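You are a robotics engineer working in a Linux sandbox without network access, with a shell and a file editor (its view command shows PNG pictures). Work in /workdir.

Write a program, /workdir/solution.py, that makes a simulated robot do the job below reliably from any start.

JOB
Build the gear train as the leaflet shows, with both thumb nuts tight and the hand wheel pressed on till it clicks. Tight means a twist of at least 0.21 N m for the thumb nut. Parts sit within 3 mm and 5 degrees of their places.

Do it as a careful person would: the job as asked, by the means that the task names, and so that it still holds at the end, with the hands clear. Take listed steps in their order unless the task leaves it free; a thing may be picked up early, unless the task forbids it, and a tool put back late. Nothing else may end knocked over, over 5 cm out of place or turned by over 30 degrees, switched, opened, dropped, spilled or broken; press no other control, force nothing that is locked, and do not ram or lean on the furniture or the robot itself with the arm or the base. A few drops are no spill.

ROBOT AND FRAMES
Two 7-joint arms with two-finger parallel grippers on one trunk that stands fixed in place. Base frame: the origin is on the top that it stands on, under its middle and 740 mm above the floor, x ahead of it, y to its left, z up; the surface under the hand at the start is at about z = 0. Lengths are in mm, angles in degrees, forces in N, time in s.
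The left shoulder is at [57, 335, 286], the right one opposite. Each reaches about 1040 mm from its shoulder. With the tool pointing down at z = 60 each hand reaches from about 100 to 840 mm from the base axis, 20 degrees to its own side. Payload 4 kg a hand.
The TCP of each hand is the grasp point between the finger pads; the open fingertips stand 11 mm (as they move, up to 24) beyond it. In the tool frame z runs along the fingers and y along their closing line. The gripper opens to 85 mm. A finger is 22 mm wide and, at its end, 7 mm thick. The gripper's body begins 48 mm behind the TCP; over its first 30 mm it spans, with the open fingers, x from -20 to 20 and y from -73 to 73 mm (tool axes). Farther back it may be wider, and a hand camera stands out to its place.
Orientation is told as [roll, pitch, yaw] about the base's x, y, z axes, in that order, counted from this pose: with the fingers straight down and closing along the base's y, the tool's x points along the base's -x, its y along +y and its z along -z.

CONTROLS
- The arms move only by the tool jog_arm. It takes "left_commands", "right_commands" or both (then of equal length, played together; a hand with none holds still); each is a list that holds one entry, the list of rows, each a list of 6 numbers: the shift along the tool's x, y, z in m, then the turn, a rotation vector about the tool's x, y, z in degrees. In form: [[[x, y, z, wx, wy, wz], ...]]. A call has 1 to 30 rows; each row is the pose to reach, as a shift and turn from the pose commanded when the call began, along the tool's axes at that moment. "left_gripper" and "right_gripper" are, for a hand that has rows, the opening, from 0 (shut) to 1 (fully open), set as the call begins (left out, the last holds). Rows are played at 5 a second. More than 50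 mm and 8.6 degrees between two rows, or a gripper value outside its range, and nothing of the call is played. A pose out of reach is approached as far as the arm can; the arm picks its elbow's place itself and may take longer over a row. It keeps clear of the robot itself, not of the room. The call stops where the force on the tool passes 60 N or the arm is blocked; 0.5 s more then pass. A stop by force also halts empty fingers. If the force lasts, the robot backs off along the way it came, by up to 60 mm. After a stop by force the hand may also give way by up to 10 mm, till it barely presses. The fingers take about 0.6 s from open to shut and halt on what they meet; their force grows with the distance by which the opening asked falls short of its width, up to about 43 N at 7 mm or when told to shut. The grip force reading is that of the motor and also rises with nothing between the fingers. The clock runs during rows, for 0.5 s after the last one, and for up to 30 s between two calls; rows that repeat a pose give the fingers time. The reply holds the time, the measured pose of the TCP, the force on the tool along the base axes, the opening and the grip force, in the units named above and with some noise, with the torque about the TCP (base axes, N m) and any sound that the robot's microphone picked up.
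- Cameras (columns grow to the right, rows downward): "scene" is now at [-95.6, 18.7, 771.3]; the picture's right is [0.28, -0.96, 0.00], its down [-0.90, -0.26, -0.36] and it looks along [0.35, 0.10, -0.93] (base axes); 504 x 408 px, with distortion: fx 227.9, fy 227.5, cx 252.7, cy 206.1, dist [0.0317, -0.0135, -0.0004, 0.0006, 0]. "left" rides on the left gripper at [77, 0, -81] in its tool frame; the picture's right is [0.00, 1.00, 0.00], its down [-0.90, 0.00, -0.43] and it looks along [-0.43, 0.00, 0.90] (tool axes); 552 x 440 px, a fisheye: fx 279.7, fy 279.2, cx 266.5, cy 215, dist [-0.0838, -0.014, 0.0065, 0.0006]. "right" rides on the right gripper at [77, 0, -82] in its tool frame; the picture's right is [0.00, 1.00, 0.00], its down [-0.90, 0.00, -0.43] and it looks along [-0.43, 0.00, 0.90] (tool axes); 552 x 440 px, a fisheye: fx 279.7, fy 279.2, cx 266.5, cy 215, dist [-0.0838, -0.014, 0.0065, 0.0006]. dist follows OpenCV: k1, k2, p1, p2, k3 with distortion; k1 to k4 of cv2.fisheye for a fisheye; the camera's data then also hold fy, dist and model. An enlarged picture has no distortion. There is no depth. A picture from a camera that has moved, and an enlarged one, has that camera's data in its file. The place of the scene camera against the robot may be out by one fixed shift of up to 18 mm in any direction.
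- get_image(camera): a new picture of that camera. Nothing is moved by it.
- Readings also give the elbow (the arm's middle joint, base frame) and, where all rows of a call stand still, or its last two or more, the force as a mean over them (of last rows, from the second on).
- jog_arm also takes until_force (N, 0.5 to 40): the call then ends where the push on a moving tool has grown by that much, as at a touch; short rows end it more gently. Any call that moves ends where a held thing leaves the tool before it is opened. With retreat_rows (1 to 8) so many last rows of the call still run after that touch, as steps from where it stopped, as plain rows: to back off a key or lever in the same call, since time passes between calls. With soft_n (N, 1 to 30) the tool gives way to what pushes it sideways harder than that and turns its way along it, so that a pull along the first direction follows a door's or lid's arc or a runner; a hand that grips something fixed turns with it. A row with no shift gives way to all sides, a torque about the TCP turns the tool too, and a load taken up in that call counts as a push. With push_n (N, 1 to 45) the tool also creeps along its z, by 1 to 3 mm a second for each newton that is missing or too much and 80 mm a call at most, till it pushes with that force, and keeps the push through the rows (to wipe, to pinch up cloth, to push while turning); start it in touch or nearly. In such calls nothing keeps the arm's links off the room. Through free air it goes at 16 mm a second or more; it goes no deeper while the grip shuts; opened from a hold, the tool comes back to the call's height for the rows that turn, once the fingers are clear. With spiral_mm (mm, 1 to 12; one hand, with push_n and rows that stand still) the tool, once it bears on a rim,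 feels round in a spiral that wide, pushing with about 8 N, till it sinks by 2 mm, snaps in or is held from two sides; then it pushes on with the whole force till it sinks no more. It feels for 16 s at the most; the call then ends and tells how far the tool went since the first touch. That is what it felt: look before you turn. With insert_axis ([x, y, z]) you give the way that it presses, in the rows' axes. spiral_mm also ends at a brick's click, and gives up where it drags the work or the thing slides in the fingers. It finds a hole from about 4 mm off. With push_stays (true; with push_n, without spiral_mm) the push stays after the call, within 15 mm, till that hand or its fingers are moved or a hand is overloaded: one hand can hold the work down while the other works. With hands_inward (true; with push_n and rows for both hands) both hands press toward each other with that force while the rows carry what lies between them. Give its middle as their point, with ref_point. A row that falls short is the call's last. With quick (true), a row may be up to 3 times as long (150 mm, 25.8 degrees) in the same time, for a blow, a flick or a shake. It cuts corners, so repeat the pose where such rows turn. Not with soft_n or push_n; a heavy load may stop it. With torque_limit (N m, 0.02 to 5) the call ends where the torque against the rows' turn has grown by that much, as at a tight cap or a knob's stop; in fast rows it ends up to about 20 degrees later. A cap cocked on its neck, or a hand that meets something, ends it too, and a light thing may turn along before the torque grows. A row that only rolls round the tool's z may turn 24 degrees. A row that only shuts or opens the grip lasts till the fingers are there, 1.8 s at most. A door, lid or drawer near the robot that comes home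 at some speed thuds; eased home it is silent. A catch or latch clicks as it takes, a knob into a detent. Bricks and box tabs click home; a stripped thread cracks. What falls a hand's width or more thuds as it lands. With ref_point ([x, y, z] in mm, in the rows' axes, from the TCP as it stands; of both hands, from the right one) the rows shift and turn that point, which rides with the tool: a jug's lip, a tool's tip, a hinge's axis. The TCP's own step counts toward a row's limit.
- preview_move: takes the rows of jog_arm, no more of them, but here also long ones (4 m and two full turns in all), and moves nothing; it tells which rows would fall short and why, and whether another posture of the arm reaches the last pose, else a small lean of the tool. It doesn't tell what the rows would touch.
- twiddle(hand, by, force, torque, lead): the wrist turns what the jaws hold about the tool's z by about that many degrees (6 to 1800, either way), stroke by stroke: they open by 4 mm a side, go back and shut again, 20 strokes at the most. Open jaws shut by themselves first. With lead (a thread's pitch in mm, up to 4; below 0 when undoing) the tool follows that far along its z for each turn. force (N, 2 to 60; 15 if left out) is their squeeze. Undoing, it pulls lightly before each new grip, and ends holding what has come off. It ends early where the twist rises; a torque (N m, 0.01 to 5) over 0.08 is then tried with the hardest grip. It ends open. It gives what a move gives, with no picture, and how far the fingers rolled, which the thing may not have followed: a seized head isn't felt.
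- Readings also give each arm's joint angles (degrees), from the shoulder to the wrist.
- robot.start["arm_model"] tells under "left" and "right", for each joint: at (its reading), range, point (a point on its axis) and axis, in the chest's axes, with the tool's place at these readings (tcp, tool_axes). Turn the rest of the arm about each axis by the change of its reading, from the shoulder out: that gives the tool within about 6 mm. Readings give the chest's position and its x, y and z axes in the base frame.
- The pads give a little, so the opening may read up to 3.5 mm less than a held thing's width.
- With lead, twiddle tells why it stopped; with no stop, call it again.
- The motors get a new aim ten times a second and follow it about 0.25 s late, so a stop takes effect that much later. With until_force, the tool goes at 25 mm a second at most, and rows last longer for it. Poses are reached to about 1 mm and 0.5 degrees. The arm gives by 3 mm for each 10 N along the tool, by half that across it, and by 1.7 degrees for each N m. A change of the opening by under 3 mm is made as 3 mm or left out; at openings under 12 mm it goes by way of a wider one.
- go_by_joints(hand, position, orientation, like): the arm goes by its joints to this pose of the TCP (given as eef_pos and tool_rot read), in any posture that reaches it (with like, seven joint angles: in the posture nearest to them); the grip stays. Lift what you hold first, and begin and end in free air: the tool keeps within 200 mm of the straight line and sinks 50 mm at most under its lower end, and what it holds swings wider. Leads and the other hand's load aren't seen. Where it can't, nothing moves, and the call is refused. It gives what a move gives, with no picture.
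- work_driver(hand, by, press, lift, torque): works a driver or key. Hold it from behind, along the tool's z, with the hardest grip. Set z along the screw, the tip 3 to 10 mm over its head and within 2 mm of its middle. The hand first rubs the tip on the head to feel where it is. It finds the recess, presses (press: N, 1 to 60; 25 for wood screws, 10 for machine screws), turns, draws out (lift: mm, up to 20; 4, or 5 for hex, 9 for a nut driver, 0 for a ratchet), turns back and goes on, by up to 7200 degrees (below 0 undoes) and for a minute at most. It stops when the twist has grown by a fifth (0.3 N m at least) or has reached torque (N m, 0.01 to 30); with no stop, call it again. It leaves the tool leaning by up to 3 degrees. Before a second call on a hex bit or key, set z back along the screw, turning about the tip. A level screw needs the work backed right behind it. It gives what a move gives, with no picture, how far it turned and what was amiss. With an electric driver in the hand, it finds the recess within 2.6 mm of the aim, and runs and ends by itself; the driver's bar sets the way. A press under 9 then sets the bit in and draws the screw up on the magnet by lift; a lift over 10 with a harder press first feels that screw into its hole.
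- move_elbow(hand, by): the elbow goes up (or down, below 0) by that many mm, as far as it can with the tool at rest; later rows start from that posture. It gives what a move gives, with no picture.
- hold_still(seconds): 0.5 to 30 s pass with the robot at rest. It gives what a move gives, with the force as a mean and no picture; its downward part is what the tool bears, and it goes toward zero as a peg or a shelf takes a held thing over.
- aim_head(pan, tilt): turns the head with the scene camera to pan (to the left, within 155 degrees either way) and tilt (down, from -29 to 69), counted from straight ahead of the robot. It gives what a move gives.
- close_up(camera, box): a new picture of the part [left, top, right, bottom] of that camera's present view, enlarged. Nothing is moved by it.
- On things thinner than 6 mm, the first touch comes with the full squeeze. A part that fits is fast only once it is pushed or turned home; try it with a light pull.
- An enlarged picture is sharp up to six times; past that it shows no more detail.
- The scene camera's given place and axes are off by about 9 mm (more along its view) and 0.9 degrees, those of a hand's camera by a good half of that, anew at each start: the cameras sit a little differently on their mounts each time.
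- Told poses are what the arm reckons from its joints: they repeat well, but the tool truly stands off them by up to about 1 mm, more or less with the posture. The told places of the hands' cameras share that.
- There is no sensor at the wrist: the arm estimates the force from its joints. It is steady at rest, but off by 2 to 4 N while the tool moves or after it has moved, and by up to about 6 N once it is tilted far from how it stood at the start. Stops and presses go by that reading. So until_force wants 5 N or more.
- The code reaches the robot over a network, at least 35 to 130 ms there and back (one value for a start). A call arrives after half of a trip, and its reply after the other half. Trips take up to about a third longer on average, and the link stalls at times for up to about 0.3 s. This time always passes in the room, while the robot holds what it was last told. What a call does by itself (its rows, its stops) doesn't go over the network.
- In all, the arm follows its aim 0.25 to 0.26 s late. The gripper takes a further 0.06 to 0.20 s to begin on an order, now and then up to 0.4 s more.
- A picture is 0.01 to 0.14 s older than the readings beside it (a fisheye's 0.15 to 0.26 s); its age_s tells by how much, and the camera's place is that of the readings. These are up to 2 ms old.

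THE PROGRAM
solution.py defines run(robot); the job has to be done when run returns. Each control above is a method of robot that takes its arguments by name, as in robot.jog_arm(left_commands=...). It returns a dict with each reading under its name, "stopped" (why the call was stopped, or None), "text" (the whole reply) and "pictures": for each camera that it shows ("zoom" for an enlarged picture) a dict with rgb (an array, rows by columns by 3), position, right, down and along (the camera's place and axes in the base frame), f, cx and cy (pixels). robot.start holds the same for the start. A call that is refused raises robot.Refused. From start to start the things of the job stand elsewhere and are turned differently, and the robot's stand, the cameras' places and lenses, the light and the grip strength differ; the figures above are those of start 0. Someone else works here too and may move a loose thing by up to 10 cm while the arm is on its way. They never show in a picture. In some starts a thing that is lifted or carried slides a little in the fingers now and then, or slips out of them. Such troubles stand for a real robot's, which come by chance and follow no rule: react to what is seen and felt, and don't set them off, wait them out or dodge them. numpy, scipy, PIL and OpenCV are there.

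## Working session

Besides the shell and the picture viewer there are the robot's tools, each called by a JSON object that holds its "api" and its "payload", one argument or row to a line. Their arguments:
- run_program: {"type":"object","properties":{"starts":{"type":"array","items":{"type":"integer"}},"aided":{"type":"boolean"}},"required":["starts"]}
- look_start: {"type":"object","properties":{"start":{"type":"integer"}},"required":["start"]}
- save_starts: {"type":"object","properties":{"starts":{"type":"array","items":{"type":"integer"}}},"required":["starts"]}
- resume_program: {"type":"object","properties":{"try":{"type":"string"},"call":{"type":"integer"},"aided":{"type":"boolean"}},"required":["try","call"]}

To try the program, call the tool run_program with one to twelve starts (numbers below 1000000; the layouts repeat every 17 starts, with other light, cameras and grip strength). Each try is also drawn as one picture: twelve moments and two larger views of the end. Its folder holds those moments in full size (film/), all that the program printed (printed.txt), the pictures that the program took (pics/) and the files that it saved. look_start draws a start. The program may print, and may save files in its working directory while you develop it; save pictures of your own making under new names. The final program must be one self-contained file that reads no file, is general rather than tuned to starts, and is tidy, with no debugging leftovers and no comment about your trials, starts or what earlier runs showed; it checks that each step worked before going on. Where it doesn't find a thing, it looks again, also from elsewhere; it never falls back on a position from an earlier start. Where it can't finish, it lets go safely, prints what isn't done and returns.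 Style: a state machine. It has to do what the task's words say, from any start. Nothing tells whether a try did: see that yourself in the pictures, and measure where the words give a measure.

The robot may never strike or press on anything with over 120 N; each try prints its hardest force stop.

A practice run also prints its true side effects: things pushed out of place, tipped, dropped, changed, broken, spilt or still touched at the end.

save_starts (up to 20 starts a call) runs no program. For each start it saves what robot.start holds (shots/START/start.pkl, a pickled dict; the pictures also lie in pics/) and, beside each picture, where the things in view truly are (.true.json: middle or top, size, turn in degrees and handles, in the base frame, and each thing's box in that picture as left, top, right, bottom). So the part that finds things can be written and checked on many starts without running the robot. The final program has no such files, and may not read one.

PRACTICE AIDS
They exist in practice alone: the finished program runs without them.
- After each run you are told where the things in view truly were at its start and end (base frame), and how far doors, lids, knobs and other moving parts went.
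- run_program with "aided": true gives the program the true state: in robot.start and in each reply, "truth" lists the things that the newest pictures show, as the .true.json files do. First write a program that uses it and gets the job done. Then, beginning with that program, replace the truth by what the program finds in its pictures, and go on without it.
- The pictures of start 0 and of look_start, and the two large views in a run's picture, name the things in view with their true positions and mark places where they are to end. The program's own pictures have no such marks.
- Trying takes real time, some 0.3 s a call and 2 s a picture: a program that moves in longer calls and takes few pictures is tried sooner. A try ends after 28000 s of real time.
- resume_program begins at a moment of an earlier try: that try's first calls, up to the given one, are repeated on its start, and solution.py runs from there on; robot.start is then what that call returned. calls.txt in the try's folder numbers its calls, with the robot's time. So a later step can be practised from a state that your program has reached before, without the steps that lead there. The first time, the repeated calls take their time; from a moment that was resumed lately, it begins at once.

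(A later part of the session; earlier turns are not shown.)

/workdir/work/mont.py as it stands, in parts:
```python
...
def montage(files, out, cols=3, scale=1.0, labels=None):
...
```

```bash
cd /workdir; cat src/50_plan.py src/70_task.py
```

```text
# ---------------------------------------------------------------------------- planning

FINGER_ROOM = 16.0          # how much wider than a part the fingers open
CARRY_HEIGHT = 98.0         # of a carried part's foot
LEANS = (0, 10, -10, 20, -20, 30, -30, 38, -38)


def hand_at(arm, kind, foot, heading, lean=0.0):
    """The hand's pose while it holds an upright part whose foot is at this point."""
    axes = attitude((0, 0, 0, heading, lean))
    toward_low_corner = -PAD_HALF_WIDTH * lean / 55.0
    height = kind.grip + (PAD_HALF_WIDTH - abs(toward_low_corner)) * abs(axes[2, 0])
    tips = np.asarray(foot[:3], float) + height * UP - toward_low_corner * axes[:, 0]
    return arm.wound(tips - finger_reach(kind.width) * axes[:, 2], heading, lean)


def loaded_hand(part, grasp):
    """The spheres of a hand that has taken the part at this pose."""
    points = np.concatenate([solid[::2] for solid in solids(part.kind)])
    held = (to_base(part.placement, points) - grasp[:3]) @ attitude(grasp)
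    return np.vstack([hand_spheres(part.kind.width), np.c_[held, np.full(len(held), 2.0)]])


def raised(pose, foot):
    """The pose that lifts a part from this foot to the carrying height."""
    return at_height(pose, pose[2] + CARRY_HEIGHT - foot[2])


@dataclass
class Plan:
    arm: Arm
    heading: float          # at the grasp
    lean: float
    goal_heading: float
    spot: np.ndarray = None     # where the part is set down on its way; None: on its pin


class Planner:
    """Chooses the arm and the grasp, and a free spot where no grasp leads straight to the pin."""

    def __init__(self, bench):
        self.bench = bench

    def room_at(self, arm, pose, kind, blocks):
        """The room that the open hand has on its way down to a pose; below 0 if it has none."""
        way = subdivide([at_height(pose, TRAVEL_HEIGHT + 20), pose], 20.0, 8.0)
        if arm.wrist_turn(pose) > WRIST_TURN_LIMIT or not arm.in_range(way):
            return -math.inf
        body = hand_spheres(kind.width + FINGER_ROOM)
        if clearance([block((0, 0), 0, 1e4)], body[body[:, 3] > 10], pose) < 5:
            return -math.inf
        return clearance(blocks, body, way)

    def holds(self, arm, part, leans):
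        """The clear poses for holding a part where it stands, the most relaxed first."""
        blocks = self.bench.blocks(without=part)
        options = []
        for lean in leans:
            for turn in range(0, 360, 180 if part.kind is BRIDGE else 15):
                pose = hand_at(arm, part.kind, part.foot, part.yaw + turn, lean)
                room = self.room_at(arm, pose, part.kind, blocks)
                if room > 0:
                    cost = arm.wrist_turn(pose) / 15 + abs(lean) - min(room, 14.0)
                    options.append((cost, pose))
        return [pose for _, pose in sorted(options, key=lambda option: option[0])]

    def seat_holds(self, arm, step):
        """The clear poses for holding a part on its pin, with the fingers across the row."""
        if arm.plate is None:
            return []
        foot = to_base(arm.plate, (step.station, 0, step.let_go))
        blocks = self.bench.standing_blocks()
        poses = [hand_at(arm, step.kind, foot, arm.plate[3] + turn) for turn in (0, 180)]
        return sorted((pose for pose in poses if self.room_at(arm, pose, step.kind, blocks) > 0),
                      key=arm.wrist_turn)

    def free_spots(self, part, step):
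        """Upright places for a part from which some arm can take it straight to its pin."""
        bench = self.bench
        blocks = bench.blocks(without=part)
        placers = [arm for arm in bench.arms if self.seat_holds(arm, step)]
        options = []
        for along, across in itertools.product(range(-330, 331, 30), range(-240, 121, 30)):
            spot = Part(part.kind, to_base(bench.plate, (along, across, 0)), bench.plate[3])
            rim = to_base(spot.placement, np.concatenate(solids(part.kind)))
            room = clearances(blocks, np.c_[rim, np.zeros(len(rim))]).min()
            handy = any(arm.in_range(hand_at(arm, part.kind, spot.foot, 0), spare=35)
                        for arm in placers)
            aside = min(distance(spot.foot, post) for post in
                        [(0, 0)] + [arm.shoulder for arm in bench.arms])
            if room > 22 and handy and aside > 165 and bench.is_bare(spot.foot):
                cost = distance(spot.foot, part.foot) / 10 + math.hypot(along, across) / 20
                options.append((cost - min(room, 50), spot))
        return [spot for _, spot in sorted(options, key=lambda option: option[0])]

    def leads_to(self, arm, part, grasp, goal, foot):
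        """Whether the arm can go from where it is to the grasp, and on to the goal."""
        bench = self.bench
        hover = at_height(grasp, max(TRAVEL_HEIGHT, raised(grasp, part.foot)[2]))
        opened = hand_spheres(part.kind.width + FINGER_ROOM)
        for there in itertools.islice(bench.routes(arm, arm.pose, hover, opened), 2):
            if arm.reaches([*there, grasp]):
                carries = bench.routes(arm, raised(grasp, part.foot), raised(goal, foot),
                                       loaded_hand(part, grasp), without=part)
                return any(arm.reaches([*there, raised(grasp, part.foot), *carry, goal])
                           for carry in itertools.islice(carries, 2))
        return False

    def straight_to_pin(self, arm, part, step):
        for grasp in self.holds(arm, part, (0,))[:6]:
            for goal in self.seat_holds(arm, step):
                turn = goal[3] - arm.plate[3] - (grasp[3] - part.yaw)
                if part.kind is BRIDGE and abs(wrap(turn)) > 90:
                    continue
                self.bench.give_way_to(arm)
                if self.leads_to(arm, part, grasp, goal, (0, 0, step.let_go)):
                    return Plan(arm, grasp[3], 0.0, goal[3])
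        return None

    def spot_holds(self, arm, part, step, grasp):
        """Free spots, each with the pose that sets the part down there from this grasp."""
        for spot in self.free_spots(part, step):
            for goal in self.holds(arm, spot, (grasp[4],)):
                turn = goal[3] - spot.yaw - (grasp[3] - part.yaw)
                if part.kind is not BRIDGE or abs(wrap(turn)) < 90:
                    yield spot.foot, goal
                    break

    def by_way_of_spot(self, arm, part, step):
        for grasp in self.holds(arm, part, LEANS)[:30]:
            self.bench.give_way_to(arm)
            for spot, goal in itertools.islice(self.spot_holds(arm, part, step, grasp), 1):
                if self.leads_to(arm, part, grasp, goal, spot):
                    return Plan(arm, grasp[3], grasp[4], goal[3], spot)
        return None

    def plan(self, part, step):
        pin = to_base(self.bench.plate, (step.station, 0, 0))

        def strain(arm):
            stretch = max(abs(distance(point, arm.shoulder) - 470) for point in (part.foot, pin))
            return stretch + 40 * arm.parked

        for way in (self.straight_to_pin, self.by_way_of_spot):
            for arm in sorted(self.bench.arms, key=strain):
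                plan = way(arm, part, step)
                if plan:
                    return plan
        raise Setback(f"no arm can take the {part.kind.name}")


# ---------------------------------------------------------------------------- the job

TRIES_PER_STEP = 8
MESH_TURNS = (12, -12, 6, -6, 18, 0, -15, 9, -3, 15, -9, 3)
NUT_TORQUE = 0.3


class Builder:
    """The state machine: each state is a method that returns the next one."""

    def __init__(self, robot):
        self.link = Link(robot)
        self.arms = [Arm(self.link, side) for side in ("left", "right")]
        self.bench = Bench(self.arms)
        self.eyes = Eyes(self.link, self.bench)
        self.planner = Planner(self.bench)
        self.steps = list(STEPS)
        self.tries = 0
        self.part = None
        self.plan = None
        self.grip = None

    @property
    def step(self):
        return self.steps[0]

    @property
    def arm(self):
        return self.plan.arm

    def run(self):
        state = self.survey
        while state:
            try:
                state = state()
            except Setback as setback:
                print(f"{self.step.kind.name}: {setback}")
                self.tries += 1
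                if state == self.finish:
                    break
                state = self.recover if self.tries < 3 else self.finish

    def survey(self):
        for arm in self.arms:
            arm.rise(PARK_HEIGHT)
        for arm in self.arms:
            arm.follow([arm.rest])
            arm.parked = True
        self.eyes.survey()
        return self.calibrate

    def calibrate(self):
        for arm in self.arms:
            self.eyes.calibrate(arm)
        return self.find

    def find(self):
        if not self.steps:
            return self.finish
        self.part = self.eyes.find(self.step.kind)
        return self.choose_grasp

    def choose_grasp(self):
        self.plan = self.planner.plan(self.part, self.step)
        return self.approach

    def grasp_pose(self):
        return hand_at(self.arm, self.part.kind, self.part.foot, self.plan.heading, self.plan.lean)

    def approach(self):
        arm, part = self.arm, self.part
        hover = at_height(self.grasp_pose(), TRAVEL_HEIGHT)
        self.bench.travel(arm, hover, opening=part.kind.width + FINGER_ROOM)
        near = max(part.foot[2] + part.kind.height + 12, 48) + finger_reach(part.kind.width)
        for height in (None, near):
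            if height:
                arm.follow([at_height(self.grasp_pose(), TRAVEL_HEIGHT - 5)])
                if arm.lower(height):
                    raise Setback("the fingers met something on the way down")
            before = part.foot
            if not self.eyes.confirm(arm, part):
                raise Setback("it is no longer where it was")
            blocks = self.bench.blocks(without=part)
            if (distance(before, part.foot) > 25
                    or self.planner.room_at(arm, self.grasp_pose(), part.kind, blocks) < -1):
                arm.rise(TRAVEL_HEIGHT)
                return self.choose_grasp
        return self.grasp

    def grasp(self):
        arm, part = self.arm, self.part
        pose = self.grasp_pose()
        arm.settle(at_height(pose, arm.position[2]))
        if arm.lower(pose[2]):
            raise Setback("the fingers met something on the way down")
        self.miss = (arm.position - pose[:3]) @ arm.axes * (1, 0, 1)
        arm.set_opening(0)
        if abs(arm.opening - part.kind.width) > 3.5:
            raise Setback(f"the fingers closed to {arm.opening} mm")
        self.grip = pose
        self.bench.parts.remove(part)
        arm.follow([raised(pose, part.foot)], step=20)
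        self.eyes.check_hold(arm, part, pose)
        return self.carry

    def hold_at(self, foot):
        pose = hand_at(self.arm, self.part.kind, foot, self.plan.goal_heading, self.plan.lean)
        pose[:3] += attitude(pose) @ self.miss
        return pose

    def on_pin(self, z):
        return self.hold_at(to_base(self.arm.plate, (self.step.station, 0, z)))

    def foot_height(self):
        return self.arm.position[2] - self.on_pin(0)[2]

    def carry(self):
        spot = self.plan.spot
        end = self.on_pin(CARRY_HEIGHT) if spot is None else raised(self.hold_at(spot), spot)
        self.bench.travel(self.arm, end, loaded_hand(self.part, self.grip), step=28)
        return self.seat if spot is None else self.set_down

    def set_down(self):
        arm, part, spot = self.arm, self.part, self.plan.spot
        pose = self.hold_at(spot)
        arm.follow([at_height(pose, pose[2] + 15)], step=20)
        arm.lower(pose[2] - 3)
        self.bench.parts.append(Part(part.kind, spot, part.yaw + pose[3] - self.grip[3]))
        self.let_go()
        return self.find

    def let_go(self):
        self.arm.set_opening(self.part.kind.width + FINGER_ROOM - 2)
        self.grip = None
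        self.arm.rise(TRAVEL_HEIGHT)

    def seat(self):
        arm, step = self.arm, self.step
        arm.settle(self.on_pin(step.entry + 5))
        self.eyes.check_hold(arm, self.part, self.grip)
        turns = iter(MESH_TURNS)
        for _ in range(len(MESH_TURNS) + 4):
            arm.lower(self.on_pin(step.let_go - 1)[2])
            gap = self.foot_height() - step.let_go
            if gap < 1.5:
                break
            if step.meshes and gap < TOOTH_HEIGHT + 2:
                clear = at_height(arm.pose, self.on_pin(step.let_go + TOOTH_HEIGHT + 1.5)[2])
                turned = np.array([*clear[:3], self.on_pin(0)[3] + next(turns, 0), 0.0])
                arm.follow([clear, turned])
            else:
                arm.jog([STILL] * 5, push_n=10, spiral_mm=3)
        return {NUT: self.tighten, WHEEL: self.press}.get(step.kind, self.inspect)

    def tighten(self):
        for _ in range(6):
            reply = self.link("twiddle", hand=self.arm.side, by=1800, force=15, torque=NUT_TORQUE,
                              lead=THREAD_LEAD)
            if reply["stopped"]:
                break
        return self.inspect

    def press(self):
        arm = self.arm
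        self.let_go()
        arm.set_opening(0)
        top = self.step.seat + WHEEL.height + finger_reach(0)
        self.miss = np.zeros(3)
        arm.settle(at_height(self.on_pin(0), top + 5))
        arm.lower(top - 2)
        arm.jog([STILL] * 15, push_n=45)
        return self.inspect

    def inspect(self):
        if self.grip is not None:
            self.let_go()
        self.arm.rise(TRAVEL_HEIGHT)
        self.eyes.check_seat(self.arm, self.step)
        self.steps.pop(0)
        self.tries = 0
        return self.find

    def recover(self):
        for arm in self.arms:
            if not arm.parked:
                arm.set_opening(self.part.kind.width + FINGER_ROOM)
                arm.rise(TRAVEL_HEIGHT)
        self.grip = None
        self.eyes.refresh()
        return self.find

    def finish(self):
        self.bench.give_way_to(None)
        if self.steps:
            print("Not done:", ", ".join(step.kind.name for step in self.steps))
        return None


def run(robot):
    Builder(robot).run()
```

```bash
cd /workdir; cat dev/aid.py dev/log.py
```

```text
# ======== aided eyes
KINDS={k.name:k for k in (RED,YELLOW,GREEN,SPACER,PINION,PILLAR,BRIDGE,NUT,WHEEL)}
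class Eyes:
    tilted=None
    def __init__(s,link,bench): s.link=link; s.bench=bench
    def take(s,truth):
        b=s.bench
        for t in truth or []:
            if t['name']=='leaflet': b.leaflet=np.array([*(np.array([*t['centre'][:2],0])-96.5*direction(t['yaw']+90)),t['yaw']])
            if t['name']=='bearing bridge' and b.plate is None: b.plate=np.array([*(np.array([*t['centre'][:2],0])-85*direction(t['yaw']+90)),t['yaw']])
        for t in truth or []:
            if t['name'] in KINDS:
                f=np.array([*t['centre'][:2],t['foot_top_z'][0]]); l=to_local(b.plate,f)
                if abs(l[0])<115 and abs(l[1])<10: continue
                k=KINDS[t['name']]; same=[p for p in b.parts if p.kind is k]
                near=[p for p in same if distance(p.foot,f)<20]
                if not near: print('NEW/MOVED',t['name'],t['centre']) if CUR['tag']!='survey' else 0
                if near or (same and k not in(NUT,PILLAR)): p=(near or same)[0]; p.foot=f; p.yaw=t['yaw'] if k is BRIDGE else 0
                else: b.parts.append(Part(k,f,t['yaw'] if k is BRIDGE else 0))
                if t['tilt']>5: print('TILTED',t['name'],t['centre'],t['tilt']); s.tilted=f
    def survey(s):
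        CUR['tag']='survey'
        s.link('aim_head',pan=0,tilt=66); s.link('hold_still',seconds=0.5)
        r=s.link('get_image',camera='scene'); whole=View(r['pictures']['scene']); T=list(s.link.robot.start['truth'])+list(r['truth']); s.take(T)
        for x,y in itertools.product((130,460),(-370,0,370)):
            enlarge(s.link,'scene',whole,rectangle((200,215),0)+(x,y,0))
    def refresh(s):
        CUR['tag']='refresh'
        s.bench.give_way_to(None); s.link('hold_still',seconds=1); r=s.link('get_image',camera='scene'); k=CUR['b'].step.kind
        if any(t['name']==k.name for t in r['truth']): s.bench.parts=[p for p in s.bench.parts if p.kind is not k]
        s.take(r['truth'])
    def calibrate(s,arm):
        CUR['tag']='cal'; b=s.bench; mid=to_base(b.plate,(0,35,0)); n=0
        for turn,z in ((-120,128),(-60,190),(0,128),(60,190),(120,128)):
            h=arm.azimuth(mid)+turn; pose=arm.wound(mid-35*direction(h)+z*UP,h)
            if not arm.in_range(pose) or arm.wrist_turn(pose)>150 or clearance(b.blocks(),hand_spheres(85),pose)<15: det('  cal pose skipped',turn); continue
            b.give_way_to(arm)
            try: b.travel(arm,pose,opening=85)
            except Setback as e: det('  cal',e); continue
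            arm.look(to_base(b.plate,rectangle((140,80),10,5)+(0,28,0))); n+=1
            if turn==0: s.link('get_image',camera=arm.side)
        arm.plate=b.plate.copy()
    def find(s,kind):
        c=[p for p in s.bench.parts if p.kind is kind]
        if not c: raise Setback('not found')
        if s.tilted is not None:
            CUR['tag']='lying'; f=s.tilted; arm=min(s.bench.arms,key=lambda a:abs(distance(a.shoulder,f)-470))
            for turn in (-90,0,90):
                h=arm.azimuth(f)+turn; s.bench.give_way_to(arm); s.bench.travel(arm,arm.wound(f*(1,1,0)+10*direction(h)+128*UP,h),opening=85); arm.look(disc(f,70))
            CUR['b'].tries=9; raise Setback('lying')
        pin=to_base(s.bench.plate,(CUR['b'].step.station,0,0))
        return min(c,key=lambda p:distance(p.foot,pin))
    def confirm(s,arm,part):
        CUR['tag']='confirm'; high=arm.position[2]>120
        arm.look(np.concatenate([to_base(part.placement,x) for x in solids(part.kind)]+[disc(part.foot,110 if high else 75)]))
        c=[t for t in LOG[-1]['truth'] if t['name']==part.kind.name and distance(t['centre'],part.foot)<110]
        if not c: det('   unseen by truth'); return True
        t=min(c,key=lambda t:distance(t['centre'],part.foot))
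        if distance(t['centre'],part.foot)>2: print('MOVED',part.kind.name,part.foot,t['centre'],'hand z',arm.position[2])
        part.foot=np.array([*t['centre'][:2],t['foot_top_z'][0]])
        if part.kind is BRIDGE: part.yaw=t['yaw']
        s.take(LOG[-1]['truth'])
        return True
    def check_hold(s,arm,part,grip):
        CUR['tag']='hold'
        pts=loaded_hand(part,grip)[len(hand_spheres(10)):,:3]@arm.axes.T+arm.position
        arm.look(np.concatenate([pts+d for d in np.vstack([np.eye(3),-np.eye(3)])*15]))
        if arm.opening<part.kind.width-5: raise Setback('it slipped out')
    def check_seat(s,arm,step):
        CUR['tag']='seat'; f=to_base(arm.plate,(step.station,0,step.seat))
        arm.look(np.concatenate([disc(f,120 if step.kind is BRIDGE else 45),disc(f+UP*step.kind.height,30)]))
        c=[t for t in LOG[-1]['truth'] if t['name']==step.kind.name and distance(t['centre'],f)<10]
        det('   seated?',c)
        if not c or abs(c[0]['foot_top_z'][0]-step.seat)>1.1 or c[0]['tilt']>2: print('BAD SEAT',step.kind.name,[(t['foot_top_z'],t['tilt']) for t in c])
STATES='survey calibrate find choose_grasp approach grasp carry set_down seat tighten press inspect recover finish'.split()

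# ======== dev logging
import pickle, time as _time
np.set_printoptions(precision=1,suppress=True,linewidth=200)
LOG=[]; DET=open('detail.txt','w'); CUR={}
def det(*a): print(*a,file=DET); DET.flush()
_call=Link.__call__
def _logged(self,control,**k):
    CUR['all']=CUR.get('all',0)+1
    if CUR['all']>1500 or _time.process_time()>900: raise RuntimeError('dev cap')
    r=_call(self,control,**k); b=CUR.get('b')
    st=CUR.get('state','')
    if control=='preview_move':
        if 'fall short' in r['text']: det('     preview',r['text'][:170])
        return r
    if control in('close_up','get_image'):
        for n,p in r['pictures'].items():
            LOG.append(dict(state=st,tag=CUR.get('tag'),cam=k['camera'],pic=p,truth=r.get('truth'),read={a:v for a,v in self.readings.items() if a not in('pictures','truth','text')},step=len(STEPS)-len(b.steps),grip=b.grip,kind=b.part.kind.name if b.part else None))
        CUR['n']=CUR.get('n',0)+1
        return r
    CUR['n']=CUR.get('n',0)+1
    side='left' if 'left_commands' in k else 'right' if 'right_commands' in k else k.get('hand')
    if side:
        arm=[a for a in b.arms if a.side==side][0]; s=''
        if b.part is not None and r.get('truth'):
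            c=[t for t in r['truth'] if t['name']==b.part.kind.name]
            if c:
                t=min(c,key=lambda t:np.linalg.norm(np.array(t['centre'])-arm.position)); v=arm.axes.T@(np.array(t['centre'])-arm.position)
                s=f"| {t['centre']} rel {v} tilt {t['tilt']} z {t['foot_top_z']}"
                if b.grip is not None and st in('carry','grasp','set_down','seat') and arm.opening<b.part.kind.width+4:
                    if CUR.get('g') is not b.grip: CUR['g']=b.grip; CUR['v']=v
                    if np.linalg.norm(v-CUR['v'])>2 or (t['tilt']>3 and st!='seat'): s+=' !!SLIDE'; CUR['v']=v
        ex=[x[:90] for x in r['text'].split('\n') if not x.startswith(('left_','right_','chest','head pan','time')) and 'allow' not in x and 'stopped in' not in x]
        opts={a:v for a,v in k.items() if 'commands' not in a and a!='hand'}
        det(f"  {CUR['n']} {r['time']} {side[0]} {arm.pose} w{arm.opening} F{np.array(r[side+'_wrist_force'])}",opts or '',(r['stopped'] or '')[-150:-60] if control=='jog_arm' and 'commanded' in (r['stopped'] or '') else r['stopped'] or '',ex or '',s)
    return r
Link.__call__=_logged
def _wrap(name):
    f=getattr(Builder,name)
    def g(self):
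        CUR['b']=self; CUR['state']=name; det(name.upper(),self.steps[0].kind.name if self.steps else '', 'cpu',round(_time.process_time()))
        try: r=f(self)
        except Setback as e: det('SETBACK',e); raise
        if name=='choose_grasp':
            p=self.plan; det('  plan',p.arm.side,self.part.foot,round(p.heading),p.lean,round(p.goal_heading),p.spot)
            if p.spot is not None: print('relay',self.part.kind.name,p.arm.side,p.lean)
        return r
    setattr(Builder,name,g)
for _n in STATES: 
    if hasattr(Builder,_n): _wrap(_n)
_run=run
def run(robot):
    try: _run(robot)
    finally:
        pickle.dump(LOG,open('log.pkl','wb')); det('END cpu',_time.process_time())
```

View /workdir/start0/pics/000_scene.png

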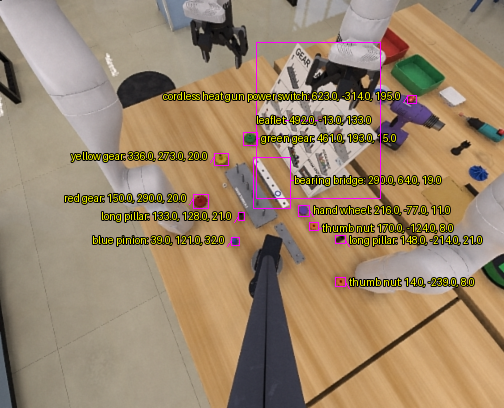

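```bash
cd /workdir; cat work/mont.py work/cal1.py work/vis.py work/col.py; ls runs runs/014_start20 ; nproc; python3 -c "
import pickle
L=pickle.load(open('runs/014_start20/log.pkl','rb'))
for i,e in enumerate(L): print(i,e['state'],e['tag'],e['cam'],e['pic']['rgb'].shape,round(e['pic']['f']),e['kind'])
print(L[0]['truth'])
"
```

```text
import sys, cv2, numpy as np
def montage(files, out, cols=3, scale=1.0, labels=None):
    ims=[cv2.imread(f) if isinstance(f,str) else f for f in files]
    ims=[cv2.resize(i,None,fx=scale,fy=scale,interpolation=cv2.INTER_CUBIC if scale>1 else cv2.INTER_AREA) for i in ims]
    h=max(i.shape[0] for i in ims); w=max(i.shape[1] for i in ims)
    rows=(len(ims)+cols-1)//cols
    M=np.zeros((rows*h,cols*w,3),np.uint8)
    for k,i in enumerate(ims):
        i=i.copy()
        lab=labels[k] if labels else (files[k].split('/')[-1] if isinstance(files[k],str) else str(k))
        cv2.putText(i,lab,(3,14),0,0.5,(0,0,0),3);cv2.putText(i,lab,(3,14),0,0.5,(255,255,255),1)
        M[(k//cols)*h:(k//cols)*h+i.shape[0],(k%cols)*w:(k%cols)*w+i.shape[1]]=i
    cv2.imwrite(out,M)
if __name__=='__main__':
    montage(sys.argv[4:],sys.argv[1],int(sys.argv[2]),float(sys.argv[3]))
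import sys; sys.path.insert(0,'work')
from vis import *
L=pickle.load(open('runs/005_start3/log.pkl','rb'))
V=[View(p) for t,h,p,l in L if p.get('model') is None]
m=np.zeros(6)
ys=np.array([-98,-18,18,54,98.])+200; pts=np.c_[np.full(5,310.),ys,np.full(5,22.)]
for it in range(3):
    obs=[]
    for i,v in enumerate(V):
        v.set(m)
        for j,X in enumerate(pts):
            im,P=v.top(X,(16,16) if it==0 else (12,12),22,6); g=im.astype(float)[...,0]
            if (im.sum(2)==0).any(): continue
            w=np.percentile(g,90); mask=(g<0.72*w).astype(np.uint8)
            n,lab,st,ce=cv2.connectedComponentsWithStats(mask)
            for k in range(1,n):
                x,y,ww,hh,a=st[k]
                if x>0 and y>0 and x+ww<g.shape[1] and y+hh<g.shape[0] and a>36*50 and abs(ww-hh)<8:
                    Q=P[lab==k].mean(0); obs.append((i,j,v.project(Q),2*np.sqrt(a/np.pi)/6))
    def res(x):
        r=[]
        for i,j,uv,_ in obs:
            X=np.r_[x[6+2*j:8+2*j],22]; r.append(V[i].set(x[:6]).plane(uv,22)[:2]-X[:2])
        return np.concatenate(r)
    s=least_squares(res,np.r_[m,pts[:,:2].ravel()]); m=s.x[:6]; pts[:,:2]=s.x[6:].reshape(5,2)
    print(len(obs),'mount',m,'rms',np.sqrt(np.mean(s.fun**2)))
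print(pts, np.diff(pts[:,1]))
r=s.fun.reshape(-1,2)
for i in range(12,len(V)): print(i,[ (o[1],r[k].round(2).tolist()) for k,o in enumerate(obs) if o[0]==i])
print([np.mean([o[3] for o in obs if o[1]==j]) for j in range(5)])
np.save('work/m3r.npy',m)
ims=[V[i].set(m).top((255,200),(85,140),6,3)[0] for i in (4,5,8,9)]
cv2.imwrite('work/m.png',np.hstack(ims[:3])[...,::-1])
import numpy as np, cv2, pickle, math
from scipy.spatial.transform import Rotation as Ro
from scipy.optimize import least_squares
np.set_printoptions(precision=2,suppress=True,linewidth=200)
class View:
    def __init__(s,p,mount=np.zeros(6)):
        s.p=p; s.rgb=p['rgb']; s.f=p['f']; s.fy=p.get('fy',p['f']); s.c=np.array([p['cx'],p['cy']]); s.model=p.get('model'); s.dist=p.get('dist')
        A=np.array([p['right'],p['down'],p['along']],float); U,_,Vt=np.linalg.svd(A); s.A0=U@Vt; s.C0=np.array(p['position'],float); s.set(mount)
    def set(s,m):
        s.C=s.C0+s.A0.T@m[:3]; s.A=Ro.from_rotvec(m[3:],degrees=True).as_matrix().T@s.A0; return s
    def project(s,X):
        q=(np.asarray(X,float)-s.C)@s.A.T; x,y,z=q[...,0],q[...,1],q[...,2]
        if s.model=='fisheye':
            r=np.hypot(x,y)+1e-9; t=np.arctan2(r,z); k=s.dist; g=t*(1+k[0]*t**2+k[1]*t**4+k[2]*t**6+k[3]*t**8)/r; x,y=x*g,y*g
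        else: x,y=x/z,y/z
        return np.stack([x*s.f,y*s.fy],-1)+s.c
    def ray(s,uv):
        q=(np.asarray(uv,float)-s.c)/[s.f,s.fy]; d=np.concatenate([q,np.ones(q.shape[:-1]+(1,))],-1)@s.A; return d
    def plane(s,uv,z):
        d=s.ray(uv); return s.C+d*((z-s.C[2])/d[...,2])[...,None]
    def top(s,c,half,z,sc=4):
        xs=np.arange(-half[0],half[0],1/sc); ys=np.arange(-half[1],half[1],1/sc)
        X,Y=np.meshgrid(xs,ys); P=np.stack([c[0]+X,c[1]+Y,np.full_like(X,z)],-1); uv=s.project(P).astype(np.float32)
        return cv2.remap(s.rgb,uv[...,0],uv[...,1],cv2.INTER_LINEAR),P
from scipy.ndimage import gaussian_filter1d
def trace(v,feat,X,N,reach,n=41,sig=1.0):
    t=np.linspace(-reach,reach,n); uv=v.project(X[:,None]+t[None,:,None]*N[:,None]).astype(np.float32)
    h,w=feat.shape; ok=((uv>1)&(uv<[w-2,h-2])).all((1,2))
    prof=cv2.remap(feat.astype(np.float32),uv[...,0],uv[...,1],cv2.INTER_LINEAR)
    px=np.linalg.norm(uv[:,-1]-uv[:,0],axis=1).mean()/(n-1)
    g=gaussian_filter1d(prof,max(sig/px,0.7),axis=1,order=1,mode='nearest')/px
    k=np.clip(g.argmax(1),1,n-2); i=np.arange(len(X)); a,b,c=g[i,k-1],g[i,k],g[i,k+1]
    ok&=(b>=a)&(b>=c); d=0.5*(a-c)/np.minimum(a-2*b+c,-1e-9); tt=t[k]+np.clip(d,-1,1)*(t[1]-t[0])
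    return v.project(X+tt[:,None]*N),b,ok
def warm(rgb):
    f=cv2.GaussianBlur(rgb.astype(np.float32),(0,0),0.7); return (f[...,0]-f[...,2])/(f.sum(2)+20)
import json,glob,cv2,numpy as np,collections
np.set_printoptions(precision=2,suppress=True,linewidth=200)
D=collections.defaultdict(list)
for f in sorted(glob.glob('shots/*/pics/000_scene.true.json')):
    j=json.load(open(f)); L=j if isinstance(j,list) else j.get('things',j)
    im=cv2.imread(f.replace('.true.json','.png'))[...,::-1].astype(float)
    key=[k for k in L[0] if 'box' in k][0]
    b=[t for t in L if t['name']=='bearing bridge'][0][key]; cx,cy=int((b[0]+b[2])/2),int((b[1]+b[3])/2)
    reg=im[max(0,cy-30):cy+50,max(0,cx-70):cx+70].reshape(-1,3)
    w=(reg[:,0]-reg[:,2])/(reg.sum(1)+1); wood=np.median(reg[(w>np.percentile(w,50))&(w<np.percentile(w,92))],0)
    D['wood'].append(wood)
    for t in [t for t in L if 'box' in t]:
        l,tp,r,bt=[int(round(x)) for x in t[key]]; P=im[max(tp,0):bt+1,max(l,0):r+1].reshape(-1,3)
        if len(P)<4 or 'heat' in t['name'] or 'plier' in t['name']: continue
        q=(P+1)/wood; c=q/q.sum(1,keepdims=True); d=np.linalg.norm(c-1/3,axis=1)
        if 'pillar' in t['name']: d=-q.sum(1)
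        if t['name'] in('leaflet','bearing bridge'): d=q[:,2]
        D[t['name']].append(np.median(q[d>=np.percentile(d,88)],0))
        if t['name']=='leaflet': D['white'].append(D['leaflet'][-1]*wood)
W=np.array(D['wood']); print('wood',W.min(0),W.max(0)); print(np.c_[W,np.array(D['white'])].round()[:12])
for k,v in D.items():
    v=np.array(v); c=v/v.sum(1,keepdims=True)
    print(k.ljust(15),len(v),'med',np.median(c,0),'p5',np.percentile(c,5,0),'p95',np.percentile(c,95,0),'bright',np.percentile(v.mean(1),[5,50,95]))
runs:
002_start3
003_start3
004_start3
005_start3
006_start3
007_start3
008_start12
009_start12
010_start13
010_start15
010_start29
010_start30
010_start32
010_start46
011_start47
012_start47
014_start20
014_start22
014_start27
014_start28

runs/014_start20:
calls.txt
detail.txt
film
film.png
log.pkl
pics
printed.txt
solution.py
2
0 survey survey scene (408, 504, 3) 258 None
1 survey survey scene (408, 504, 3) 802 None
2 survey survey scene (408, 504, 3) 824 None
3 survey survey scene (408, 504, 3) 800 None
4 survey survey scene (408, 504, 3) 955 None
5 survey survey scene (408, 504, 3) 994 None
6 survey survey scene (408, 504, 3) 953 None
7 calibrate cal left (552, 552, 3) 129 None
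8 calibrate cal left (552, 552, 3) 423 None
9 calibrate cal left (552, 552, 3) 323 None
10 calibrate cal left (552, 552, 3) 348 None
11 calibrate cal right (552, 552, 3) 172 None
12 calibrate cal right (552, 552, 3) 396 None
13 calibrate cal right (552, 552, 3) 289 None
14 calibrate cal right (440, 552, 3) 280 None
15 calibrate cal right (552, 552, 3) 311 None
16 calibrate cal right (552, 552, 3) 263 None
17 approach confirm right (552, 552, 3) 506 red gear
18 approach confirm right (552, 552, 3) 604 red gear
19 grasp hold right (552, 552, 3) 881 red gear
20 approach confirm right (552, 552, 3) 453 red gear
21 approach confirm right (552, 552, 3) 574 red gear
22 grasp hold right (552, 552, 3) 799 red gear
23 seat hold right (552, 552, 3) 800 red gear
24 inspect seat right (552, 552, 3) 1209 red gear
25 approach confirm left (552, 552, 3) 452 yellow gear
26 approach confirm left (552, 552, 3) 580 yellow gear
27 grasp hold left (552, 552, 3) 910 yellow gear
28 recover refresh scene (408, 504, 3) 258 yellow gear
29 approach confirm left (552, 552, 3) 453 yellow gear
30 approach confirm left (552, 552, 3) 580 yellow gear
31 grasp hold left (552, 552, 3) 913 yellow gear
32 recover refresh scene (408, 504, 3) 258 yellow gear
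33 approach confirm left (552, 552, 3) 457 yellow gear
34 approach confirm left (552, 552, 3) 580 yellow gear
35 grasp hold left (552, 552, 3) 910 yellow gear
[{'name': 'red gear', 'centre': [329.0, 368.0, 20.0], 'size': [52.0, 52.0, 40.0], 'yaw': -55.0, 'tilt': 0, 'foot_top_z': [0.0, 40.0]}, {'name': 'yellow gear', 'centre': [243.0, 577.0, 20.0], 'size': [52.0, 52.0, 40.0], 'yaw': -163.0, 'tilt': 0, 'foot_top_z': [0.0, 40.0]}, {'name': 'green gear', 'centre': [226.0, 460.0, 15.0], 'size': [52.0, 52.0, 30.0], 'yaw': -154.0, 'tilt': 0, 'foot_top_z': [0.0, 30.0]}, {'name': 'short spacer', 'centre': [138.0, 327.0, 5.0], 'size': [15.0, 15.0, 10.0], 'yaw': -103.0, 'tilt': 0, 'foot_top_z': [0.0, 10.0]}, {'name': 'blue pinion', 'centre': [373.0, 96.0, 32.0], 'size': [28.0, 27.0, 64.0], 'yaw': -89.0, 'tilt': 0, 'foot_top_z': [0.0, 64.0]}, {'name': 'long pillar', 'centre': [354.0, 305.0, 21.0], 'size': [18.0, 18.0, 43.0], 'yaw': -85.0, 'tilt': 0, 'foot_top_z': [0.0, 43.0]}, {'name': 'long pillar', 'centre': [357.0, 140.0, 21.0], 'size': [18.0, 18.0, 43.0], 'yaw': -163.0, 'tilt': 0, 'foot_top_z': [0.0, 43.0]}, {'name': 'bearing bridge', 'centre': [310.0, 200.0, 19.0], 'size': [224.0, 26.0, 6.0], 'yaw': -90.0, 'tilt': 0, 'foot_top_z': [16.0, 22.0]}, {'name': 'thumb nut', 'centre': [48.0, 201.0, 8.0], 'size': [28.0, 27.0, 15.0], 'yaw': -26.0, 'tilt': 0, 'foot_top_z': [0.0, 15.0]}, {'name': 'thumb nut', 'centre': [322.0, 6.0, 8.0], 'size': [28.0, 27.0, 15.0], 'yaw': -162.0, 'tilt': 0, 'foot_top_z': [0.0, 15.0]}, {'name': 'hand wheel', 'centre': [171.0, -153.0, 11.0], 'size': [35.0, 35.0, 22.0], 'yaw': -86.0, 'tilt': 0, 'foot_top_z': [0.0, 22.0]}]
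```

```bash
cd /workdir; cat > work/show.py <<'E'
import sys,pickle,cv2; sys.path.insert(0,'work')
from mont import montage
def show(run,idx,cols=3,scale=1.0,out='work/m.png'):
    L=pickle.load(open(f'runs/{run}/log.pkl','rb'))
    montage([L[i]['pic']['rgb'][...,::-1].copy() for i in idx],out,cols,scale,[f"{i} {L[i]['tag']} {L[i]['kind']}" for i in idx])
if __name__=='__main__':
    show(sys.argv[1],[int(x) for x in sys.argv[4:]],int(sys.argv[2]),float(sys.argv[3]))
E
python3 work/show.py 014_start20 3 1 6 5 4 3 2 1; cp work/m.png work/m1.png; python3 work/show.py 014_start20 4 0.8 7 8 9 10 11 12 13 15 16 17 18 19; for r in 012_start47 014_start22 014_start27 014_start28; do python3 -c "
import pickle
L=pickle.load(open('runs/$r/log.pkl','rb'))
print('$r',' '.join(f\"{i}:{e['tag']}:{(e['kind'] or '')[:5]}\" for i,e in enumerate(L)))"; done
```

```text
012_start47 0:survey: 1:survey: 2:survey: 3:survey: 4:survey: 5:survey: 6:survey: 7:cal: 8:cal: 9:cal: 10:cal: 11:cal: 12:cal: 13:cal: 14:cal: 15:cal: 16:cal: 17:cal: 18:cal: 19:confirm:red g 20:confirm:red g 21:hold:red g 22:hold:red g 23:seat:red g 24:confirm:yello 25:confirm:yello 26:hold:yello 27:hold:yello 28:seat:yello 29:confirm:short 30:confirm:short 31:refresh:short 32:confirm:short 33:confirm:short 34:hold:short 35:hold:short 36:seat:short 37:confirm:green 38:confirm:green 39:hold:green 40:hold:green 41:seat:green 42:confirm:blue  43:confirm:blue  44:hold:blue  45:confirm:blue  46:confirm:blue  47:hold:blue  48:hold:blue  49:seat:blue  50:confirm:long  51:confirm:long  52:hold:long  53:hold:long  54:seat:long  55:confirm:long  56:confirm:long  57:hold:long  58:refresh:long  59:confirm:long  60:confirm:long  61:refresh:long  62:confirm:long  63:confirm:long 
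014_start22 0:survey: 1:survey: 2:survey: 3:survey: 4:survey: 5:survey: 6:survey: 7:cal: 8:cal: 9:cal: 10:cal: 11:cal: 12:cal: 13:cal: 14:cal: 15:cal: 16:cal: 17:cal: 18:cal: 19:confirm:red g 20:confirm:red g 21:hold:red g 22:hold:red g 23:seat:red g 24:confirm:yello 25:confirm:yello 26:hold:yello 27:hold:yello 28:seat:yello 29:confirm:short 30:confirm:short 31:hold:short 32:hold:short 33:seat:short 34:confirm:green 35:confirm:green 36:hold:green 37:hold:green 38:seat:green 39:confirm:blue  40:confirm:blue  41:hold:blue  42:hold:blue  43:seat:blue  44:confirm:long  45:confirm:long  46:hold:long  47:hold:long  48:seat:long  49:confirm:long  50:confirm:long  51:hold:long  52:hold:long  53:seat:long  54:refresh:beari 55:refresh:beari
014_start27 0:survey: 1:survey: 2:survey: 3:survey: 4:survey: 5:survey: 6:survey: 7:cal: 8:cal: 9:cal: 10:cal: 11:cal: 12:cal: 13:cal: 14:cal: 15:cal: 16:cal: 17:cal: 18:cal: 19:confirm:red g 20:confirm:red g 21:confirm:red g 22:confirm:red g 23:hold:red g 24:hold:red g 25:seat:red g 26:confirm:yello 27:confirm:yello 28:hold:yello 29:hold:yello 30:seat:yello 31:confirm:short 32:confirm:short 33:hold:short 34:hold:short 35:seat:short 36:confirm:green 37:confirm:green 38:hold:green 39:confirm:green 40:confirm:green 41:hold:green 42:hold:green 43:seat:green 44:confirm:blue  45:confirm:blue  46:hold:blue  47:hold:blue  48:seat:blue  49:confirm:long  50:confirm:long  51:hold:long  52:hold:long  53:seat:long  54:confirm:long  55:confirm:long  56:hold:long  57:hold:long  58:seat:long  59:refresh:beari 60:refresh:beari
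014_start28 0:survey: 1:survey: 2:survey: 3:survey: 4:survey: 5:survey: 6:survey: 7:cal: 8:cal: 9:cal: 10:cal: 11:cal: 12:cal: 13:cal: 14:cal: 15:cal: 16:cal: 17:cal: 18:cal: 19:confirm:red g 20:confirm:red g 21:hold:red g 22:hold:red g 23:seat:red g 24:confirm:yello 25:confirm:yello 26:hold:yello 27:hold:yello 28:seat:yello 29:confirm:short 30:confirm:short 31:hold:short 32:hold:short 33:seat:short 34:confirm:green 35:confirm:green 36:hold:green 37:hold:green 38:seat:green 39:confirm:blue  40:confirm:blue  41:hold:blue  42:confirm:blue  43:confirm:blue  44:hold:blue  45:hold:blue  46:seat:blue  47:confirm:long  48:confirm:long  49:hold:long  50:refresh:long  51:lying:long  52:lying:long  53:lying:long 
```

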